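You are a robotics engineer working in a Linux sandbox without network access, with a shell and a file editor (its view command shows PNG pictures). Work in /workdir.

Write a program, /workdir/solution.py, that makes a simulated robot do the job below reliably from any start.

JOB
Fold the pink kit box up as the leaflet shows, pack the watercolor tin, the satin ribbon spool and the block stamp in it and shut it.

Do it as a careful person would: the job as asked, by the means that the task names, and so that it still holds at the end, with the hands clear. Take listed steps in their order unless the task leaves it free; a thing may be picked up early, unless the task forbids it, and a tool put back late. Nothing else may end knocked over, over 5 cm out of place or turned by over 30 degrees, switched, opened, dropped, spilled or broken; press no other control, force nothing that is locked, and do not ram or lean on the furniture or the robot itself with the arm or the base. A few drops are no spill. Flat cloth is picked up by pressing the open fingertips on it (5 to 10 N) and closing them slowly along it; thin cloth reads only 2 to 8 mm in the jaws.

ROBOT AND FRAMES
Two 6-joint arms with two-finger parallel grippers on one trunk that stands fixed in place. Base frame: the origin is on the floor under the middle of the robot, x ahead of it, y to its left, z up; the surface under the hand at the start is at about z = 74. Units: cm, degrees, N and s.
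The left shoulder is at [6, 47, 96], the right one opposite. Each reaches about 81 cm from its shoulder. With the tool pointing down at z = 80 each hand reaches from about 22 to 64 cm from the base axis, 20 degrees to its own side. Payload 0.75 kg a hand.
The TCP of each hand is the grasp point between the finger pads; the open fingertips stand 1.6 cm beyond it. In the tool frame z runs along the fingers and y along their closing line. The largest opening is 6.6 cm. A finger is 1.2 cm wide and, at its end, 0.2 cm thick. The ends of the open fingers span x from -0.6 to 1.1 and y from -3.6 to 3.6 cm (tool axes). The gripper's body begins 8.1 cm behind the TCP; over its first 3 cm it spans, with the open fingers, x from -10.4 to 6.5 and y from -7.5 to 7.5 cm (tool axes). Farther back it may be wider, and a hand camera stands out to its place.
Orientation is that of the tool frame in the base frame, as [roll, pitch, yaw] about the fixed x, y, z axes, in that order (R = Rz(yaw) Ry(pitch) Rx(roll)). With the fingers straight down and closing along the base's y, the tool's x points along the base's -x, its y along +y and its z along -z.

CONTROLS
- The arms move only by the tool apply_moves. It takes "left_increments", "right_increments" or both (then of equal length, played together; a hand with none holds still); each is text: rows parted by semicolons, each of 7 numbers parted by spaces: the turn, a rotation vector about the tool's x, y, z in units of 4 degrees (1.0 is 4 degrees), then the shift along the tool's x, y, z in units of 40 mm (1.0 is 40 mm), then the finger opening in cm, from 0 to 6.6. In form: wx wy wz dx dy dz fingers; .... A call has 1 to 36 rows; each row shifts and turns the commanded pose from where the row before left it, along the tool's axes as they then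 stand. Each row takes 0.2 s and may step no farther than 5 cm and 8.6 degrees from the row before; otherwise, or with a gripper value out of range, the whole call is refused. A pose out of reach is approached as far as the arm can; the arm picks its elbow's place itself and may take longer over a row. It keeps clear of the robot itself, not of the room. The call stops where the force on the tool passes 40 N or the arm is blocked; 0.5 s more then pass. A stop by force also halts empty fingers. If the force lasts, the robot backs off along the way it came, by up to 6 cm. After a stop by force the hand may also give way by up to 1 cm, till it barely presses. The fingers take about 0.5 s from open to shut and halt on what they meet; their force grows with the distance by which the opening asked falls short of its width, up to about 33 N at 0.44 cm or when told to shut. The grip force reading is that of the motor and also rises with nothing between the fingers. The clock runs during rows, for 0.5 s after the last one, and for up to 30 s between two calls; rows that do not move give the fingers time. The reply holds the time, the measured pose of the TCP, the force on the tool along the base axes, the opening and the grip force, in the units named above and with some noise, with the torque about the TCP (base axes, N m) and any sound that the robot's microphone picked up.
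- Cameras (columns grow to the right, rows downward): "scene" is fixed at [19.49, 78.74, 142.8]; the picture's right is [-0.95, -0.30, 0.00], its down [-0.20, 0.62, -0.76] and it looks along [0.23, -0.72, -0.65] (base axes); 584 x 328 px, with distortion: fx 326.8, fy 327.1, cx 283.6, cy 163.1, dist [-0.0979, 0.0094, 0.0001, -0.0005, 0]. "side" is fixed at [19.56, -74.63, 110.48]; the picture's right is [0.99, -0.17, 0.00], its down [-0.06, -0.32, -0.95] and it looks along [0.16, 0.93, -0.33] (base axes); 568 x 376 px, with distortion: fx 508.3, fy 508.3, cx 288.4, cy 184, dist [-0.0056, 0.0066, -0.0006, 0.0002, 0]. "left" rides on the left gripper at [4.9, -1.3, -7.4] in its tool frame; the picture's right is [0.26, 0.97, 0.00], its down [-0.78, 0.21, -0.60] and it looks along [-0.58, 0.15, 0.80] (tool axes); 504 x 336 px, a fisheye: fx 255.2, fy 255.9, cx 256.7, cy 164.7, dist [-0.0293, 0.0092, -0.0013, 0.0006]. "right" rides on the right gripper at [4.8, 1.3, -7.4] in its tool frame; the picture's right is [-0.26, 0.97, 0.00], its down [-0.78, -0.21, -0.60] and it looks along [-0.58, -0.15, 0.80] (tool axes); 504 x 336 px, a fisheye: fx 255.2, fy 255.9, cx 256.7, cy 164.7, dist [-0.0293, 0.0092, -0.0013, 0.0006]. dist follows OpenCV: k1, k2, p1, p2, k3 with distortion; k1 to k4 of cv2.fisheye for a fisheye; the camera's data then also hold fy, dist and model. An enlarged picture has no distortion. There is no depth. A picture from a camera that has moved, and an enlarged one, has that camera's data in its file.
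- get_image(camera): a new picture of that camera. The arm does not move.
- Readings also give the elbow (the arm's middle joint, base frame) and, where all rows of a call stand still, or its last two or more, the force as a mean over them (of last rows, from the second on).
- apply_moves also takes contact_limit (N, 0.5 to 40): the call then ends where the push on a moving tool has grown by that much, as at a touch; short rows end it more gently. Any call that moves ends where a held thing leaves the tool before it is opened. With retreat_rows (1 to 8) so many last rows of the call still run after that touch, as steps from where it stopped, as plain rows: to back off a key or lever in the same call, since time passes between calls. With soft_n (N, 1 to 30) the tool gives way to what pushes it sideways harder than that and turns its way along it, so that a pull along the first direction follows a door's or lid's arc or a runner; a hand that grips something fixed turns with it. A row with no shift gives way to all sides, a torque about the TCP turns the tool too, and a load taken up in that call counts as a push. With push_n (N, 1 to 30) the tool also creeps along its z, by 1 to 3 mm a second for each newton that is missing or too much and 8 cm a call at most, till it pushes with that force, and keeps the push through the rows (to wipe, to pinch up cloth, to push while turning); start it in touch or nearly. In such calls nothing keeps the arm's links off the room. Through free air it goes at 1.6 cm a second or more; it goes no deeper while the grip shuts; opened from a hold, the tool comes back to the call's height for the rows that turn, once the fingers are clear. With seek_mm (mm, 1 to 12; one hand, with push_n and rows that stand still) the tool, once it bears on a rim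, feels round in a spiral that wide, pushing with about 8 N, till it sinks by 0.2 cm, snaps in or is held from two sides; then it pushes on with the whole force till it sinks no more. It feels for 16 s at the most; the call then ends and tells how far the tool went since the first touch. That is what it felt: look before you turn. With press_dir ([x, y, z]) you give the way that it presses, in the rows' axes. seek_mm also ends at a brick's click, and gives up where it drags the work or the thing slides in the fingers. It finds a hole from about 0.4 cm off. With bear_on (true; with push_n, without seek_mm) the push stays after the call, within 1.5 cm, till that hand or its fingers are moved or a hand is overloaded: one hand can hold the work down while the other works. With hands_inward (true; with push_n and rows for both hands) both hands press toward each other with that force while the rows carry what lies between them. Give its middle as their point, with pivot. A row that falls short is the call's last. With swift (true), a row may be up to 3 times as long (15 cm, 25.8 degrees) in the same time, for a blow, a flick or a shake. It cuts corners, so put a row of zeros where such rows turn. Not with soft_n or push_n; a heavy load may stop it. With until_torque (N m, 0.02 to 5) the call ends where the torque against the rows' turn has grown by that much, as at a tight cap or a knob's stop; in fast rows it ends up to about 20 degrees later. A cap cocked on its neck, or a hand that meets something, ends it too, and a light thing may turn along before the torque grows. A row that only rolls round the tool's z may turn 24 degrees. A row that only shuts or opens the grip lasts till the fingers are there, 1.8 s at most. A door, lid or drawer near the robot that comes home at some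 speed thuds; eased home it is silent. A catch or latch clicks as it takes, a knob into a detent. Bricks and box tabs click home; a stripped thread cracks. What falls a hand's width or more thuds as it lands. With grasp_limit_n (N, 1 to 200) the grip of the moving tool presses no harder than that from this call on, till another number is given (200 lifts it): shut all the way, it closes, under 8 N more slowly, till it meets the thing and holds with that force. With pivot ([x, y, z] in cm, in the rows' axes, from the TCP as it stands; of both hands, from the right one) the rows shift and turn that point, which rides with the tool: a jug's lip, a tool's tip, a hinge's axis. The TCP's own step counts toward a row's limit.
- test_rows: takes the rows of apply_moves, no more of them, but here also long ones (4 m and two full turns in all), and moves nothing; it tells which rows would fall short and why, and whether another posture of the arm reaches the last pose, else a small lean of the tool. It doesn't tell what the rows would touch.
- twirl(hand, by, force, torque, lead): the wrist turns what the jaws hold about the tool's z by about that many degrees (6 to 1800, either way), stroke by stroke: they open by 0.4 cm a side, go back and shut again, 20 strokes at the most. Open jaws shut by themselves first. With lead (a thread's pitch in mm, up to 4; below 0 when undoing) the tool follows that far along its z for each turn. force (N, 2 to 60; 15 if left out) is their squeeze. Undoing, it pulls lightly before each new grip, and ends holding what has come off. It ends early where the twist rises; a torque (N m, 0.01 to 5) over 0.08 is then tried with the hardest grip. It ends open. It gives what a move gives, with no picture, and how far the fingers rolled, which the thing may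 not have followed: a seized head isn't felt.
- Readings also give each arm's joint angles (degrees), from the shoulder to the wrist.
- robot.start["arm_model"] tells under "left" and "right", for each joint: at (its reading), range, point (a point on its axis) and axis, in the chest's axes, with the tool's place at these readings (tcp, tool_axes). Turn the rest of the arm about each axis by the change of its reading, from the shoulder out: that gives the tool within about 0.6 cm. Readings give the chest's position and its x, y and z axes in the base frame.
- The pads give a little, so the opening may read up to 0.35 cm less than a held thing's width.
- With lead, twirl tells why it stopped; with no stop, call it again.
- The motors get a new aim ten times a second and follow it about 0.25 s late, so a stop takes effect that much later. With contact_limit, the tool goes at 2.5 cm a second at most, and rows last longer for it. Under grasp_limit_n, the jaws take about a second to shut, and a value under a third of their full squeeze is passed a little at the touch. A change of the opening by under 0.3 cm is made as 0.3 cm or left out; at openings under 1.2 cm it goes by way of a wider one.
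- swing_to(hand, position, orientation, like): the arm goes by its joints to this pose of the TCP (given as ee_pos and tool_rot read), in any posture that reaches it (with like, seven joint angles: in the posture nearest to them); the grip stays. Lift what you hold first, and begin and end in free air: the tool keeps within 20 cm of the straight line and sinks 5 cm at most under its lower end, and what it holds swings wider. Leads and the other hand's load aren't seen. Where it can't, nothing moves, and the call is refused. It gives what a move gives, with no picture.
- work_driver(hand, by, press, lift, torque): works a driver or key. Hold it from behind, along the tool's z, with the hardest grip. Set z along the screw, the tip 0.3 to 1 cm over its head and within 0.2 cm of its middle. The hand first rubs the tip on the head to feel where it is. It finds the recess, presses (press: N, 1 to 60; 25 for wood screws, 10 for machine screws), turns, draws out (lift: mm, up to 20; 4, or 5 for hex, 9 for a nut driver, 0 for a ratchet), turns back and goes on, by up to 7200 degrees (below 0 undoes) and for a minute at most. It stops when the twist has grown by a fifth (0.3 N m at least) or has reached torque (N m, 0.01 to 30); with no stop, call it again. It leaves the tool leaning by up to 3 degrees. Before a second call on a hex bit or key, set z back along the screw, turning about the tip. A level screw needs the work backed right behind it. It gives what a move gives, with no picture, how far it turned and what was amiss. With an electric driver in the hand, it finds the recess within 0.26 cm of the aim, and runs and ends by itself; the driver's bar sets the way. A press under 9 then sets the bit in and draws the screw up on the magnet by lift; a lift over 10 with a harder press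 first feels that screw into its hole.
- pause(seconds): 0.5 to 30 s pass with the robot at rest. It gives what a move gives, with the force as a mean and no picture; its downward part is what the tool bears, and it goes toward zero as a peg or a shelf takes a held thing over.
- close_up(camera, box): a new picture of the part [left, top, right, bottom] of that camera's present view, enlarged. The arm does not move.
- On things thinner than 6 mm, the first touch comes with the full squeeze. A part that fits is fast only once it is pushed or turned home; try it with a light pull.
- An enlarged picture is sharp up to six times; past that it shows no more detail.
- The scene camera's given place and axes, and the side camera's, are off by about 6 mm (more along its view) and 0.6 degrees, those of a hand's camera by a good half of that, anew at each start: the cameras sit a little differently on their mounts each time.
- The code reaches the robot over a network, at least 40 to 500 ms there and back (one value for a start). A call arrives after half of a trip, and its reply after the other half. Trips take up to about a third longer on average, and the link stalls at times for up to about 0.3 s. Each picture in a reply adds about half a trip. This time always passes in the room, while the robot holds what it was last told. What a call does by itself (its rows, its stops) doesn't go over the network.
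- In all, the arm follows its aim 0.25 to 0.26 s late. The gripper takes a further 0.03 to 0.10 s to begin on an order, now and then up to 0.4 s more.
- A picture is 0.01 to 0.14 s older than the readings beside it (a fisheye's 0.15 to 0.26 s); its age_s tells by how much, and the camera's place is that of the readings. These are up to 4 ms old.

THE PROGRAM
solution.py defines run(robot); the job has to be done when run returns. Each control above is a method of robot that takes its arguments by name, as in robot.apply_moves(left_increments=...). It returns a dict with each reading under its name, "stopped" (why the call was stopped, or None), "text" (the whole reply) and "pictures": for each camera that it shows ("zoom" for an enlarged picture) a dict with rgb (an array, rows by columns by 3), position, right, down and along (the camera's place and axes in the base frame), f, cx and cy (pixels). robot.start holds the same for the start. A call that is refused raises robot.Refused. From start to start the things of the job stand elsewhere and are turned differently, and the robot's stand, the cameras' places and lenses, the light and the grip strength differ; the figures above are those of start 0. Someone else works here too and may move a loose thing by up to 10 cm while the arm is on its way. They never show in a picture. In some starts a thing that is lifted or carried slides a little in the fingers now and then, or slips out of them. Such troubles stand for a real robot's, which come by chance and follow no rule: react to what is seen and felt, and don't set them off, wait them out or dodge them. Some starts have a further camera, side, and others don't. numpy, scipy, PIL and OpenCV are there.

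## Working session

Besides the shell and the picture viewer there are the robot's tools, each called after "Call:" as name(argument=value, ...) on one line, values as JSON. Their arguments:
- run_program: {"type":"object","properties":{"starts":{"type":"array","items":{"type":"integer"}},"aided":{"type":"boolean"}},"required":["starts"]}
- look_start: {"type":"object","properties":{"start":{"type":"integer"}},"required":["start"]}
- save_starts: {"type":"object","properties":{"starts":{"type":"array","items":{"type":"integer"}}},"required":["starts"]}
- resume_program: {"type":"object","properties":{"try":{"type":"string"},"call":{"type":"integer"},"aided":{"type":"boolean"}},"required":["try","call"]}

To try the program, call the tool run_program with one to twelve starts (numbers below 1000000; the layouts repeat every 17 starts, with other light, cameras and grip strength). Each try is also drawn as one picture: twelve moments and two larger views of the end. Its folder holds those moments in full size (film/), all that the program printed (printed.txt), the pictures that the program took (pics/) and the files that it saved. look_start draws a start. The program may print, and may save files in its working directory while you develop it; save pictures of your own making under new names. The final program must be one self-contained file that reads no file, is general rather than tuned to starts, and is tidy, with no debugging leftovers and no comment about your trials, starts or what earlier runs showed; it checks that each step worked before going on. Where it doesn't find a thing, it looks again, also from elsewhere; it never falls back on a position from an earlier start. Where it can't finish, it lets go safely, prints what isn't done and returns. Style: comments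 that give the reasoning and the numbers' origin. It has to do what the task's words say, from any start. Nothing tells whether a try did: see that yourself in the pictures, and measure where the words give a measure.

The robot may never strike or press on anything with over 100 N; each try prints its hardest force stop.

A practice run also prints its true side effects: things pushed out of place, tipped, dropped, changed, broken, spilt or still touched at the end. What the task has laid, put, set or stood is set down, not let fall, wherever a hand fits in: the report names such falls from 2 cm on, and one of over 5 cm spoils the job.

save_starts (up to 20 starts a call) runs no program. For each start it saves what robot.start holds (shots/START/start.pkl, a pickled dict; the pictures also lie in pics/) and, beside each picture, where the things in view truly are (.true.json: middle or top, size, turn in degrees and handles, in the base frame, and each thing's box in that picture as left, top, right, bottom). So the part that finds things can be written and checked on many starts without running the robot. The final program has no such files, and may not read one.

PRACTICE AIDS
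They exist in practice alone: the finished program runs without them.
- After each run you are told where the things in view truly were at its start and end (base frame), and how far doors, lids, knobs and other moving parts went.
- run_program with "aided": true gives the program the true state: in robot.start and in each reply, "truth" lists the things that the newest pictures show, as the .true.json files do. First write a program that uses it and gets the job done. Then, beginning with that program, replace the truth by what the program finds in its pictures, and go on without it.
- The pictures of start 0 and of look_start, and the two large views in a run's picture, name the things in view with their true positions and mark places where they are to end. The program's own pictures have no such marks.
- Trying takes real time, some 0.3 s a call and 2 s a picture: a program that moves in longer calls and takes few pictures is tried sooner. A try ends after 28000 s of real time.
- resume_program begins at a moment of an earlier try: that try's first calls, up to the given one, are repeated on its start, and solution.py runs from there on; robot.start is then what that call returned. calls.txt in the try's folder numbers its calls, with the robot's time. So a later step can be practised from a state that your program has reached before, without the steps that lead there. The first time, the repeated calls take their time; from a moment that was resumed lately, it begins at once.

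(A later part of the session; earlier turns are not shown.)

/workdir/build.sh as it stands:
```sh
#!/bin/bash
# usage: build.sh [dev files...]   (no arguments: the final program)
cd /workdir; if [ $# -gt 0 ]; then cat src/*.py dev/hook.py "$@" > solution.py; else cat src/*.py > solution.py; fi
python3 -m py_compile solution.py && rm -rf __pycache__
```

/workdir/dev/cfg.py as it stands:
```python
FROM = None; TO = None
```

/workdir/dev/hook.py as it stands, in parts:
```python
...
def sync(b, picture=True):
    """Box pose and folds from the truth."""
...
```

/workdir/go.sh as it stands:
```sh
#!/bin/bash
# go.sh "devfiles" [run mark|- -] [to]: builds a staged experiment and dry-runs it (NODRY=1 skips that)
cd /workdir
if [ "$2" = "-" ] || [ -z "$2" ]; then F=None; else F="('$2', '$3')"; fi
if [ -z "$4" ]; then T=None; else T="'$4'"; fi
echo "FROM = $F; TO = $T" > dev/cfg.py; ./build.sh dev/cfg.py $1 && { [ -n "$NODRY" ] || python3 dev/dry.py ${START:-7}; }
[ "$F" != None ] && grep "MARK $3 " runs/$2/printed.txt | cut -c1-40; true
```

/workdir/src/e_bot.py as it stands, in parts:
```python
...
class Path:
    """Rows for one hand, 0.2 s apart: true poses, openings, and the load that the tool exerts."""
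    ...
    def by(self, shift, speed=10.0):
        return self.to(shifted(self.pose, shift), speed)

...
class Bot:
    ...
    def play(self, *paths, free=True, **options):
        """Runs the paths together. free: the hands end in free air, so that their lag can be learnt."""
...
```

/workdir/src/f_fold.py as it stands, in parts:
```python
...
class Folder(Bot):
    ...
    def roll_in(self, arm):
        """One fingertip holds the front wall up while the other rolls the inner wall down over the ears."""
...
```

```bash
cd /workdir && python3 - <<'EOF'
import pickle
s = pickle.load(open('runs/031_start24/st_front.pkl','rb'))
for k in ('pink kit box','front','rim','inner','frontearR','sideR','back','lid','wingL','flap'):
    print(k, s['truth'].get(k))
EOF
cat > dev/y2.py <<'EOF'
_plan = plan
def plan(b):
    L, R = b.left, b.right
    def again():
        b.play(Path(R).by(3 * Z).by(-14 * Y))
        b.roll_in(R); sync(b)
    return [('roll', None), ('again', again)]
EOF
NODRY=1 ./go.sh "dev/y1.py dev/y2.py" 031_start24 roll
```

```text
pink kit box {'name': 'pink kit box', 'centre': [38.8, 5.1, 74.1], 'size': [17.3, 15.3, 0.3], 'yaw': 3.0, 'tilt': 0, 'foot_top_z': [74.0, 74.3]}
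front {'name': 'pink kit box front wall', 'centre': [39.4, -4.9, 76.3], 'moves': 'turns', 'axis': [-1.0, -0.06, 0.0], 'pivot': [39.3, -2.6, 74.2], 'now': 42.4, 'shut_open': [90.0, 0.0]}
rim {'name': 'pink kit box wall top', 'centre': [39.6, -7.5, 78.6], 'moves': 'turns', 'axis': [-1.0, -0.06, 0.0], 'pivot': [39.6, -7.2, 78.4], 'now': 1.4, 'shut_open': [90.0, 0.0]}
inner {'name': 'pink kit box inner wall', 'centre': [39.7, -9.1, 81.7], 'handles': [[39.7, -10.1, 83.7]], 'moves': 'turns', 'axis': [-1.0, -0.06, 0.0], 'pivot': [39.6, -7.7, 78.9], 'now': 20.1, 'shut_open': [90.0, 0.0]}
frontearR {'name': 'pink kit box right front ear', 'centre': [45.0, -2.0, 77.4], 'handles': [[42.8, -2.3, 77.0]], 'moves': 'turns', 'axis': [-0.03, 0.0, -1.0], 'pivot': [48.0, -1.7, 77.4], 'now': 87.0, 'shut_open': [90.0, 0.0]}
sideR {'name': 'pink kit box right side', 'centre': [47.5, 5.6, 77.3], 'moves': 'turns', 'axis': [0.06, -1.0, 0.0], 'pivot': [47.5, 5.6, 74.1], 'now': 88.6, 'shut_open': [90.0, 0.0]}
back {'name': 'pink kit box back wall', 'centre': [38.2, 15.9, 74.1], 'moves': 'turns', 'axis': [1.0, 0.06, 0.0], 'pivot': [38.4, 12.7, 74.1], 'now': 0.0, 'shut_open': [90.0, 0.0]}
lid {'name': 'pink kit box lid', 'centre': [37.5, 26.2, 74.1], 'moves': 'turns', 'axis': [1.0, 0.06, 0.0], 'pivot': [38.0, 19.0, 74.1], 'now': -0.0, 'shut_open': [90.0, 0.0]}
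wingL {'name': 'pink kit box left lid wing', 'centre': [26.9, 25.9, 74.2], 'handles': [[24.5, 27.3, 74.2]], 'moves': 'turns', 'axis': [-0.06, 1.0, 0.0], 'pivot': [29.3, 25.7, 74.1], 'now': 0.1, 'shut_open': [90.0, 0.0], 'old': True}
flap {'name': 'pink kit box lid flap', 'centre': [36.7, 36.1, 74.1], 'handles': [[36.5, 38.1, 74.2]], 'moves': 'turns', 'axis': [1.0, 0.06, 0.0], 'pivot': [36.8, 33.4, 74.1], 'now': 0.0, 'shut_open': [90.0, 0.0], 'old': True}
MARK roll call 107 t=259.4 box [38.8, 5.
```

Call:
resume_program(try="031_start24", call=107, aided=true)

```text
start 24: the program ran to its end; ended at 285 s after 12 calls; force stops 0; side effects: none; picture: runs/032_start24/film.png
truly, at the start (base frame, cm): pink kit box middle [41.5, 5.9, 74.1], turned 18.0 degrees; watercolor tin middle [62.1, -23.8, 74.8], turned 171.0 degrees; pink kit box inside top [41.4, 6.0, 74.3], turned 18.0 degrees; satin ribbon spool middle [41.2, -23.2, 74.8], turned 92.0 degrees; block stamp middle [38.3, -32.3, 74.8], turned -90.0 degrees; pink kit box left side middle [30.2, 2.2, 74.1], turned to -0.0 degrees (shut 90.0, open 0.0); pink kit box left front ear middle [33.4, -7.6, 74.1], turned to -0.0 degrees (shut 90.0, open 0.0); pink kit box front wall middle [44.8, -4.4, 74.1], turned to -0.0 degrees (shut 90.0, open 0.0); pink kit box left back ear middle [27.1, 12.0, 74.1], turned to 0.0 degrees (shut 90.0, open 0.0); pink kit box wall top middle [45.9, -7.8, 74.1], turned to -0.0 degrees (shut 90.0, open 0.0); pink kit box back wall middle [38.1, 16.2, 74.1], turned to -0.0 degrees (shut 90.0, open 0.0); pink kit box inner wall middle [47.0, -11.0, 74.1], turned to -0.0 degrees (shut 90.0, open 0.0); pink kit box right side middle [52.7, 9.5, 74.1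], turned to -0.0 degrees (shut 90.0, open 0.0); pink kit box right front ear middle [55.9, -0.3, 74.1], turned to -0.0 degrees (shut 90.0, open 0.0); pink kit box right back ear middle [49.5, 19.3, 74.1], turned to 0.0 degrees (shut 90.0, open 0.0); pink kit box left lid wing middle [24.8, 23.0, 74.1], turned to 0.0 degrees (shut 90.0, open 0.0)
truly, at the end (base frame, cm): pink kit box middle [38.9, 4.2, 74.2], turned 3.0 degrees; watercolor tin middle [62.1, -23.8, 74.8], turned 171.0 degrees; pink kit box inside top [38.9, 4.3, 74.3], turned 3.0 degrees; satin ribbon spool middle [41.2, -23.2, 74.8], turned 92.0 degrees; block stamp middle [38.3, -32.3, 74.8], turned -90.0 degrees; pink kit box back wall middle [38.3, 15.0, 74.2], turned to -0.2 degrees (shut 90.0, open 0.0); pink kit box inner wall middle [39.3, -4.7, 81.1], turned to 74.1 degrees (shut 90.0, open 0.0); pink kit box wall top middle [39.5, -7.4, 79.4], turned to 27.9 degrees (shut 90.0, open 0.0); pink kit box front wall middle [39.4, -5.4, 76.6], turned to 51.8 degrees (shut 90.0, open 0.0); pink kit box right front ear middle [45.0, -3.0, 77.3], turned to 87.0 degrees (shut 90.0, open 0.0); pink kit box left back ear middle [27.7, 13.1, 77.3], turned to -41.4 degrees (shut 90.0, open 0.0); pink kit box left front ear middle [33.5, -3.5, 77.3], turned to 89.1 degrees (shut 90.0, open 0.0); pink kit box left side middle [30.2, 3.7, 77.3], turned to 89.1 degrees (shut 90.0, open 0.0); pink kit box right back ear middle [49.1, 14.2, 77.3], turned to -43.3 degrees (shut 90.0, open 0.0); pink kit box right side middle [47.5, 4.6, 77.3], turned to 89.2 degrees (shut 90.0, open 0.0); pink kit box lid middle [37.7, 25.3, 74.1], turned to 0.1 degrees (shut 90.0, open 0.0)
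truly, parts that move: pink kit box left side turns from 90 (shut) to 0 (open) degrees: -0 at the start, -0 to 159.9 on the way, 89.1 at the end; pink kit box left front ear turns from 90 (shut) to 0 (open) degrees: -0 at the start, -74.2 to 154.3 on the way, 89.1 at the end; pink kit box front wall turns from 90 (shut) to 0 (open) degrees: -0 at the start, -0.1 to 90.5 on the way, 51.8 at the end; pink kit box left back ear turns from 90 (shut) to 0 (open) degrees: 0 at the start, -74.2 to 0 on the way, -41.4 at the end; pink kit box wall top turns from 90 (shut) to 0 (open) degrees: -0 at the start, -0.4 to 56.8 on the way, 27.9 at the end; pink kit box back wall turns from 90 (shut) to 0 (open) degrees: -0 at the start, -0.2 to -0 on the way, -0.2 at the end; pink kit box inner wall turns from 90 (shut) to 0 (open) degrees: -0 at the start, -0 to 132.9 on the way, 74.1 at the end; pink kit box right side turns from 90 (shut) to 0 (open) degrees: -0 at the start, -0 to 160.9 on the way, 89.2 at the end
   at 3.96 0.18  0 sideL=88.7 frontearL=89.4 backearL=-41.4 sideR=89.0 frontearR=89.4 backearR=-43.3 front=87.5 rim=34.1 inner=102.4
   at 3.12 0.33  0 sideL=88.8 frontearL=89.5 backearL=-41.4 sideR=89.0 frontearR=89.5 backearR=-43.3 front=88.1 rim=37.4 inner=111.0
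   at 2.37 0.45  0 sideL=88.9 frontearL=89.6 backearL=-41.4 sideR=89.0 frontearR=89.6 backearR=-43.3 front=89.3 rim=39.5 inner=118.7
   [114] STOP stopped in row 3 (right hand): the held thing left the tool; the commanded pose is now the
   at 1.59 0.49  0 sideL=88.9 frontearL=89.9 backearL=-41.4 sideR=89.0 frontearR=89.9 backearR=-43.3 front=90.3 rim=43.7 inner=124.7
   at 1.2 0.61  0 sideL=89.0 frontearL=90.0 backearL=-41.4 sideR=89.1 frontearR=90.0 backearR=-43.3 front=90.4 rim=50.4 inner=123.4
   at 0.93 0.75  0 sideL=89.0 frontearL=90.0 backearL=-41.4 sideR=89.1 frontearR=90.0 backearR=-43.3 front=90.5 rim=55.7 inner=122.3
   squeezed front 0.93 box [38.9, 5.1, 74.1] 4.0 tilt 0 sideL=89.0 frontearL=90.0 backearL=-41.4 sideR=89.1 frontearR=90.0 backearR=-43.3 front=90.5 rim=56.8 inner=121.8
MARK again call 119 t=285.0 box [38.9, 4.2, 74.2] 3.0 tilt 0 sideL=89.1 frontearL=89.1 backearL=-41.4 sideR=89.2 frontearR=87.0 backearR=-43.3 front=51.8 rim=27.9 inner=74.1
```

```bash
cd /workdir && ls && ls src dev && wc -l src/*.py dev/*.py
```

```text
build.sh
dev
go.sh
m.sh
pics
runs
shots
solution.py
src
start0
dev:
an_cal.py
an_cal2.py
an_cal3.py
an_k.py
body.py
cal.pkl
cfg.py
common.py
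dry.py
fing0.py
fing1.py
fit0.py
geo0.py
holdopt.py
hook.py
mont.py
plan_view.py
rect0.py
x1.py
x2.py
x3.py
x4.py
x5.py
x6.py
x_cal.py
y1.py
y2.py

src:
a_base.py
b_model.py
c_arm.py
d_track.py
e_bot.py
f_fold.py
  207 src/a_base.py
  109 src/b_model.py
  130 src/c_arm.py
  171 src/d_track.py
  139 src/e_bot.py
  192 src/f_fold.py
   22 dev/an_cal.py
   34 dev/an_cal2.py
   27 dev/an_cal3.py
    9 dev/an_k.py
   14 dev/body.py
    1 dev/cfg.py
   21 dev/common.py
   54 dev/dry.py
   14 dev/fing0.py
   61 dev/fing1.py
   52 dev/fit0.py
   16 dev/geo0.py
   38 dev/holdopt.py
   78 dev/hook.py
   15 dev/mont.py
   17 dev/plan_view.py
   14 dev/rect0.py
   31 dev/x1.py
   28 dev/x2.py
   18 dev/x3.py
   28 dev/x4.py
   48 dev/x5.py
   28 dev/x6.py
   51 dev/x_cal.py
   59 dev/y1.py
    7 dev/y2.py
 1733 total
```

```bash
cd /workdir && cat src/a_base.py src/b_model.py src/c_arm.py
```

```text
import re

import numpy as np
import cv2
from scipy.spatial.transform import Rotation
from scipy.optimize import least_squares
from scipy.ndimage import map_coordinates


# ---------------------------------------------------------------- geometry (cm, degrees)

def vec(*x):
    return np.array(x, float)


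def unit(v):
    v = np.asarray(v, float)
    return v / max(np.linalg.norm(v), 1e-12)


def rot(axis, deg):
    return cv2.Rodrigues(unit(axis) * np.radians(deg))[0]


def rotvec(R):
    return np.degrees(Rotation.from_matrix(R).as_rotvec())


def from_rotvec(w):
    return cv2.Rodrigues(np.radians(np.asarray(w, float)))[0]


def frame(R=None, p=(0, 0, 0)):
    T = np.eye(4)
    if R is not None:
        T[:3, :3] = R
    T[:3, 3] = p
    return T


def inv(T):
    return frame(T[:3, :3].T, -T[:3, :3].T @ T[:3, 3])


def apply(T, pts):
    return np.asarray(pts, float) @ T[:3, :3].T + T[:3, 3]


def turn_about(point, axis, deg):
    R = rot(axis, deg)
    return frame(R, np.asarray(point, float) - R @ point)


def twist(x):
    """Frame from a shift (x[:3]) and a rotation vector (x[3:6])."""
    return frame(from_rotvec(x[3:6]), x[:3])


def untwist(T):
    return np.r_[T[:3, 3], rotvec(T[:3, :3])]


def blend(A, B, s):
    w = rotvec(A[:3, :3].T @ B[:3, :3])
    return frame(A[:3, :3] @ from_rotvec(w * s), A[:3, 3] + s * (B[:3, 3] - A[:3, 3]))


def gap_between(A, B):
    """Distance and angle between two poses."""
    return np.linalg.norm(A[:3, 3] - B[:3, 3]), np.linalg.norm(rotvec(A[:3, :3].T @ B[:3, :3]))


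def shifted(T, d):
    return frame(T[:3, :3], T[:3, 3] + d)


def flat_pose(x, y, z, yaw):
    return frame(rot(Z, yaw), (x, y, z))


def yaw_of(T):
    return np.degrees(np.arctan2(T[1, 0], T[0, 0]))


def wrap(deg, period=360.0):
    return (deg + period / 2) % period - period / 2


X, Y, Z = np.eye(3)


# ---------------------------------------------------------------- cameras

class Picture:
    """A picture with its lens; pose takes camera axes (right, down, along) to the base frame."""

    def __init__(self, data):
        self.rgb = np.asarray(data["rgb"])
        self.h, self.w = self.rgb.shape[:2]
        u, _, vt = np.linalg.svd(np.array([data["right"], data["down"], data["along"]], float).T)
        self.pose = frame(u @ vt, data["position"])
        self.f = vec(data["f"], data.get("fy", data["f"]))
        self.c = vec(data["cx"], data["cy"])
        self.fisheye = data.get("model") == "fisheye"
        self.dist = np.array(data["dist"], float) if data.get("dist") is not None else None

    def project(self, pts, pose=None):
        """Pixels of points; those behind the lens or past its valid field land far outside."""
        P = apply(inv(self.pose if pose is None else pose), pts)
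        rho = np.maximum(np.hypot(P[..., 0], P[..., 1]), 1e-9)
        theta = np.arctan2(rho, P[..., 2])
        if self.fisheye:
            k, t2 = self.dist, theta ** 2
            xy = P[..., :2] * (theta * (1 + t2 * (k[0] + t2 * (k[1] + t2 * (k[2] + t2 * k[3])))) / rho)[..., None]
        else:
            xy = P[..., :2] / np.maximum(P[..., 2:], 1e-3)
            if self.dist is not None:
                xy = self._distort(np.clip(xy, -1.6, 1.6))
        return np.where((theta < 1.4)[..., None], xy * self.f + self.c, -1e4)

    def _distort(self, xy):
        k1, k2, p1, p2, k3 = self.dist
        x, y = xy[..., 0], xy[..., 1]
        r2 = x * x + y * y
        g = 1 + r2 * (k1 + r2 * (k2 + r2 * k3))
        return np.stack([x * g + 2 * p1 * x * y + p2 * (r2 + 2 * x * x),
                         y * g + p1 * (r2 + 2 * y * y) + 2 * p2 * x * y], -1)

    def rays(self, px, pose=None):
        xy = (np.asarray(px, float) - self.c) / self.f
        if self.fisheye:
            rho = np.maximum(np.hypot(xy[..., 0], xy[..., 1]), 1e-9)
            k, theta = self.dist, rho.copy()
            for _ in range(8):
                t2 = theta ** 2
                theta = rho / (1 + t2 * (k[0] + t2 * (k[1] + t2 * (k[2] + t2 * k[3]))))
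            d = np.concatenate([xy * (np.sin(theta) / rho)[..., None], np.cos(theta)[..., None]], -1)
        else:
            und = xy.copy()
            if self.dist is not None:
                for _ in range(12):
                    und += xy - self._distort(und)
            d = np.concatenate([und, np.ones_like(und[..., :1])], -1)
            d /= np.linalg.norm(d, axis=-1, keepdims=True)
        return d @ (self.pose if pose is None else pose)[:3, :3].T

    def on_plane(self, px, z):
        d, o = self.rays(px), self.pose[:3, 3]
        return o + d * ((z - o[2]) / np.minimum(d[..., 2], -1e-3))[..., None]

    def inside(self, px, margin=2):
        return ((px[..., 0] >= margin) & (px[..., 0] <= self.w - 1 - margin) &
                (px[..., 1] >= margin) & (px[..., 1] <= self.h - 1 - margin))

    def plan(self, T, lo, hi, step):
        """The picture laid on the xy plane of frame T (rows: y, columns: x), and where it is valid."""
        gx, gy = np.meshgrid(np.arange(lo[0], hi[0], step), np.arange(lo[1], hi[1], step))
        px = self.project(apply(T, np.stack([gx, gy, 0 * gx], -1))).astype(np.float32)
        return cv2.remap(self.rgb, px[..., 0], px[..., 1], cv2.INTER_LINEAR), self.inside(px, 1)


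# ---------------------------------------------------------------- arm kinematics

class Chain:
    """The six working joints of an arm (the model's third joint is fixed), in the base frame."""
    USED = [0, 1, 3, 4, 5, 6]

    def __init__(self, start, side):
        m = start["arm_model"][side]
        chest = frame(np.array(start["chest axes"], float).T, start["chest position"])
        self.q0 = np.array(m["at"], float)[self.USED]
        self.lo, self.hi = np.array(m["range"], float)[self.USED].T
        self.points = apply(chest, np.array(m["point"], float)[self.USED])
        self.axes = np.array([unit(chest[:3, :3] @ m["axis"][i]) for i in self.USED])
        u, _, vt = np.linalg.svd(np.array(m["tool_axes"], float).T)
        self.tool0 = chest @ frame(u @ vt, m["tcp"])

    def links(self, q):
        """Tool pose, and each joint's point and axis."""
        T, points, axes = np.eye(4), [], []
        for p, a, d in zip(self.points, self.axes, np.asarray(q) - self.q0):
            points.append(apply(T, p))
            axes.append(T[:3, :3] @ a)
            T = T @ turn_about(p, a, d)
        return T @ self.tool0, np.array(points), np.array(axes)

    def fk(self, q):
        return self.links(q)[0]

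    def jacobian(self, q):
        """Tool pose and its change (cm, degrees; base axes) for a degree of each joint."""
        T, points, axes = self.links(q)
        return T, np.vstack([np.radians(np.cross(axes, T[:3, 3] - points)).T, axes.T])

    def ik(self, goal, q, steps=30):
        """Joints nearest to q that reach goal, and the remaining miss (cm; a degree counts 0.2)."""
        q = np.array(q, float)
        weight = vec(1, 1, 1, 0.2, 0.2, 0.2)
        for _ in range(steps):
            T, J = self.jacobian(q)
            e = weight * np.r_[goal[:3, 3] - T[:3, 3], rotvec(goal[:3, :3] @ T[:3, :3].T)]
            if np.linalg.norm(e) < 2e-3:
                break
            J = J * weight[:, None]
            dq = np.linalg.solve(J.T @ J + 1e-5 * np.eye(6), J.T @ e)
            q = np.clip(q + dq / max(1.0, np.abs(dq).max() / 20), self.lo, self.hi)
        return q, np.linalg.norm(e)


# ---------------------------------------------------------------- the kit box
# Box frame: origin in the middle of the floor panel, in the board's middle plane; x (u) across
# the blank, y (v) toward the lid, z up. Sizes are those of the die-cut, measured on the flat blank.

HALF = 0.14                    # half the board's thickness
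SIDE_U, WALL_V, EAR_V, HEIGHT = 8.65, 7.65, 7.33, 6.3
LID_U, LID_LEN, ROLL = 8.22, 14.3, 0.67


class Panel:
    """Outline in the flat blank, starting with the two ends of the hinge; cut lists the free edges."""

    def __init__(self, parent, hinge, axis, outline, creases=()):
        self.parent, self.hinge, self.axis = parent, vec(*hinge, 0), np.asarray(axis, float)
        self.outline = np.array(outline, float)
        self.cut = [i for i in range(1, len(outline)) if i not in creases]


def make_panels():
    def mirrored(half):
        return [(-half[0][0], half[0][1])] + half + [(-u, v) for u, v in half[:0:-1]]

    top = WALL_V + HEIGHT
    p = {"floor": Panel(None, (0, 0), Z, mirrored([(SIDE_U, -WALL_V), (SIDE_U, WALL_V)]), (1, 2, 3))}
    for s, n in ((-1, "L"), (1, "R")):
        p["side" + n] = Panel("floor", (s * SIDE_U, 0), -s * Y, [
            (s * SIDE_U, -EAR_V), (s * SIDE_U, EAR_V), (s * 14.88, EAR_V), (s * 14.88, -EAR_V)], (1, 3))
        for e, m in ((-1, "front"), (1, "back")):
            p[m + "ear" + n] = Panel("side" + n, (s * 11.8, e * EAR_V), e * X, [(s * u, e * v) for u, v in [
                (8.92, EAR_V), (14.72, EAR_V), (14.72, 11.3), (13.72, 13.22), (8.92, 13.22)]])
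    p["front"] = Panel("floor", (0, -WALL_V), -X, mirrored([(8.72, -WALL_V), (8.72, -top)]), (2,))
    p["rim"] = Panel("front", (0, -top), -X, mirrored([(8.35, -top), (8.35, -top - ROLL)]), (2,))
    p["inner"] = Panel("rim", (0, -top - ROLL), -X, mirrored([
        (8.35, -top - ROLL), (8.1, -20.6), (6.5, -20.6), (6.3, -20.87), (3.2, -20.87), (3.0, -20.6)]))
    p["back"] = Panel("floor", (0, WALL_V), X, mirrored([(8.62, WALL_V), (8.62, top)]), (2,))
    p["lid"] = Panel("back", (0, top), X, mirrored([(LID_U, top), (LID_U, top + LID_LEN)]), (1, 2, 3))
    for s, n in ((-1, "L"), (1, "R")):
        p["wing" + n] = Panel("lid", (s * LID_U, 21), -s * Y, [(s * u, v) for u, v in [
            (LID_U, 14.63), (LID_U, 27.55), (13.65, 25.5), (13.65, 20.7), (12.6, 18.8), (11.4, 17.0),
            (10.25, 15.6), (9.1, 14.8)]])
    p["flap"] = Panel("lid", (0, top + LID_LEN), X, mirrored([(7.7, top + LID_LEN), (6.57, 33.7)]))
    return p


PANELS = make_panels()
HINGES = [n for n in PANELS if n != "floor"]


def panel_frames(angles):
    """For each panel the frame that takes flat-blank points to the box frame."""
    frames = {"floor": np.eye(4)}
    for n in HINGES:
        p = PANELS[n]
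        frames[n] = frames[p.parent] @ turn_about(p.hinge, p.axis, angles[n])
    return frames


def in_polygon(poly, pts):
    x, y = pts[:, 0, None], pts[:, 1, None]
    a, b = poly, np.roll(poly, -1, 0)
    crossing = (a[:, 1] > y) != (b[:, 1] > y)
    at = a[:, 0] + (y - a[:, 1]) * (b[:, 0] - a[:, 0]) / np.where(b[:, 1] == a[:, 1], 1e-9, b[:, 1] - a[:, 1])
    return (crossing & (x < at)).sum(1) % 2 == 1


def first_panel(frames, origin, dirs):
    """Distance along each ray (box frame) to the first panel, and that panel's index (-1: none)."""
    best, which = np.full(len(dirs), np.inf), np.full(len(dirs), -1)
    for i, (n, p) in enumerate(PANELS.items()):
        back = inv(frames[n])
        o, d = apply(back, origin), dirs @ back[:3, :3].T
        t = (np.sign(o[2]) * HALF - o[2]) / np.where(np.abs(d[:, 2]) < 1e-6, 1e-6, d[:, 2])
        hit = (t > 0) & (t < best) & in_polygon(p.outline, o[:2] + d[:, :2] * t[:, None])
        best[hit], which[hit] = t[hit], i
    return best, which


def edge_samples(spacing=0.5):
    """Points along all edges: panel index, flat position, outward normal, and whether it is a cut."""
    out = []
    for i, p in enumerate(PANELS.values()):
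        poly = p.outline
        turn = np.sign(np.sum(poly[:, 0] * np.roll(poly[:, 1], -1) - poly[:, 1] * np.roll(poly[:, 0], -1)))
        for k in range(len(poly)):
            a, b = poly[k], poly[(k + 1) % len(poly)]
            count = int(np.linalg.norm(b - a) / spacing)
            t = unit(b - a)
            out += [(i, *(a + (b - a) * (j + 0.5) / count), turn * t[1], -turn * t[0], k in p.cut)
                    for j in range(count)]
    a = np.array(out, float)
    zero = np.zeros((len(a), 1))
    return a[:, 0].astype(int), np.hstack([a[:, 1:3], zero]), np.hstack([a[:, 3:5], zero]), a[:, 5] > 0


EDGE_PANEL, EDGE_POINT, EDGE_NORMAL, EDGE_CUT = edge_samples()


def place(frames, panel, pts):
    """Flat-blank points of the given panels in the box frame."""
    T = np.array([frames[n] for n in PANELS])[panel]
    return np.einsum("nij,nj->ni", T[:, :3, :3], pts) + T[:, :3, 3]


def pinkness(rgb):
    """Magenta against green: about 0 for wood, grey and black, and linear in a blur's mix."""
    c = rgb.astype(np.float32)
    return (c[..., 0] + c[..., 2]) / 2 - c[..., 1]


# ---------------------------------------------------------------- one arm: where it is, how to aim it

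DOWN = np.diag([-1.0, 1.0, -1.0])      # fingers down, closing along the base's y
TIP = vec(0.33, 0, 1.6)                # middle of the fingers' end edge, in the tool frame
OPEN = 6.6
STIFFNESS = vec(0.85, 4.0, 4.0, 1.3, 0.7, 0.18)      # N m for a degree that a joint trails its command


class Trouble(Exception):
    """The job cannot go on."""


def gravity_torque(tool, points, axes):
    """N m on each joint, from rough link masses (kg); the filters scale it to the real arm."""
    masses = [(1, 0.8, 0.3 * points[1] + 0.7 * points[2]), (2, 0.32, (points[2] + points[3]) / 2),
              (3, 0.41, (points[3] + points[4]) / 2), (4, 0.12, (points[4] + points[5]) / 2),
              (5, 0.6, apply(tool, (-1.5, 0, -11)))]
    lever = np.zeros((6, 3))
    for link, m, p in masses:
        lever[:link + 1] += m * (p - points[:link + 1])
    return -0.0981 * (axes[:, 0] * lever[:, 1] - axes[:, 1] * lever[:, 0])


def carried(r):
    """Takes a shift and turn about a point to the shift and turn of the point r away from it."""
    K = np.eye(6)
    K[:3, 3:] = np.radians(np.cross(np.eye(3), r)).T
    return K


def nudged(T, e):
    """T shifted by e[:3] and turned by e[3:] about its own origin, in base axes."""
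    return frame(from_rotvec(e[3:6]) @ T[:3, :3], T[:3, 3] + e[:3])


class Arm:
    """Two linear models stand between a wish and a command, both learnt while working.

    The true hand differs from its reading by offsets of the tool, the foot and the joints and by
    flex under weight (`offsets`, kept by the Tracker). The reading trails the command by each
    joint's friction, by sag and by what is unknown of the first command (`lag`, kept here).
    """
    OFFSET_SD = np.r_[0.4, 0.4, 0.4, 0.7, 0.7, 3.0, 0.4, 0.4, 0.4, 0.4, 0.4, 0.4,
                      0.8, 0.8, 0.8, 2.0, 2.0, 0.1, 0.2, 0.8, 0.8, 0.5]

    def __init__(self, start, side):
        self.side, self.chain = side, Chain(start, side)
        self.offsets = np.zeros(len(self.OFFSET_SD))
        self.mount = np.eye(4)          # error of the camera's seat, in the tool frame
        self.q = self.chain.q0
        self.update(start)
        self.gap = OPEN
        self.friction = np.zeros(6)     # the side of its dead band that each joint is on, -1 to 1
        # Dead bands (degrees), first command's error, sag (degrees per N m), local bias.
        self.lag = np.r_[0.07, 0.9, 0.5, 0.28, 0.27, 0.24, 0, 0, 0.8, 0, 0, 0, 0.16, 0.08, 0.8, 0.8, 0, np.zeros(6)]
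        self.lag_cov = np.diag(np.r_[0.04, 0.15, 0.15, 0.08, 0.08, 0.06, 0.2, 0.2, 0.4, 0.8, 0.8, 0.3,
                                     0.05, 0.1, 0.6, 0.6, 1.0, [0.1] * 6] ** 2)
        self.cmd, self.q_cmd, self.q_wish = self.read.copy(), self.q.copy(), self.q.copy()
        self.anchor = self.read[:3, 3].copy()
        self.wish = self.true()
        self.touching = False
        self.load = np.zeros(6)         # what the tool is asked to exert: N and N cm about the TCP
        self.lead = np.zeros(6)         # the joints' lead that exerts it

    def update(self, reply):
        s = self.side
        self.read = frame(Rotation.from_euler("xyz", reply[s + "_tool_rot"], degrees=True).as_matrix(),
                          reply[s + "_ee_pos"])
        self.q = self.chain.ik(self.read, np.array(reply[s + "_joint angles"])[Chain.USED], 3)[0]
        self.opening = reply[s + "_finger_gap"]
        self.force = np.array(reply[s + "_force"], float)

    def offset_basis(self, q):
        T, J = self.chain.jacobian(q)
        g = gravity_torque(*self.chain.links(q))
        return np.hstack([np.kron(np.eye(2), T[:3, :3]), carried(T[:3, 3] - self.chain.points[1]),
                          J[:, :5], (J * g)[:, 1:]])

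    def true(self):
        """Where the tool truly is."""
        return nudged(self.read, self.offset_basis(self.q) @ self.offsets)

    def solve(self, pose, q):
        """Joint readings at which the tool truly has this pose, and the miss."""
        for _ in range(2):
            e = self.offset_basis(q) @ self.offsets
            q, miss = self.chain.ik(frame(from_rotvec(-e[3:]) @ pose[:3, :3], pose[:3, 3] - e[:3]), q)
        return q, miss

    def lag_basis(self, q, friction):
        T, J = self.chain.jacobian(q)
        g = gravity_torque(*self.chain.links(q))
        soft_inverse = np.linalg.solve(J.T @ J + 2e-3 * np.eye(6), J.T)
        return np.hstack([-np.diag(friction), soft_inverse @ carried(T[:3, 3] - self.anchor),
                          np.diag(g)[:, 1:], np.eye(6)])

    def row(self, pose, gap, load):
        """The row that brings the tool truly to pose; commands lead by the lag and by the load."""
        q, miss = self.solve(pose, self.q_wish)
        if miss > 0.3:
            raise Trouble("the %s hand cannot reach %s" % (self.side, np.round(pose[:3, 3], 1)))
        step = q - self.q_wish
        lead = self.chain.jacobian(q)[1].T @ (load * vec(1, 1, 1, *[np.pi / 180] * 3)) * 0.573 / STIFFNESS
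        self.friction = np.clip(self.friction + (step + 0.2 * (lead - self.lead)) / 0.12, -1, 1)
        self.load, self.lead = load, lead
        self.lag_cov[17:, 17:] += np.eye(6) * 0.0012 * np.abs(step).max()
        self.q_cmd = q + lead - self.lag_basis(q, self.friction) @ self.lag
        new = self.chain.fk(self.q_cmd)
        x = untwist(inv(self.cmd) @ new)
        x /= max(1.0, np.linalg.norm(x[:3]) / 4.9, np.linalg.norm(x[3:]) / 8.5)
        self.cmd, self.q_wish, self.wish, self.gap = self.cmd @ twist(x), q, pose, gap
        return " ".join("%.5f" % v for v in (*x[3:] / 4, *x[:3] / 4, gap))

    def learn_lag(self):
        """After a move through free air, the lag that was left tells the model's terms."""
        H = self.lag_basis(self.q, self.friction)
        noise = np.diag(0.07 ** 2 + ((1 - np.abs(self.friction)) * self.lag[:6]) ** 2)
        K = self.lag_cov @ H.T @ np.linalg.inv(H @ self.lag_cov @ H.T + noise)
        self.lag = self.lag + K @ (self.q - self.q_cmd - H @ self.lag)
        self.lag_cov = self.lag_cov - K @ H @ self.lag_cov

    def forget_command(self):
        """After a stop the robot goes on from about where the tool is."""
        self.cmd, self.q_cmd, self.q_wish = self.read.copy(), self.q.copy(), self.q.copy()
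        self.anchor, self.wish = self.read[:3, 3].copy(), self.true()
        self.load, self.lead = np.zeros(6), np.zeros(6)
        self.lag_cov[6:12, :] = self.lag_cov[:, 6:12] = 0
        self.lag_cov[6:12, 6:12] = np.diag([1, 1, 1, 4, 4, 4.0])
```

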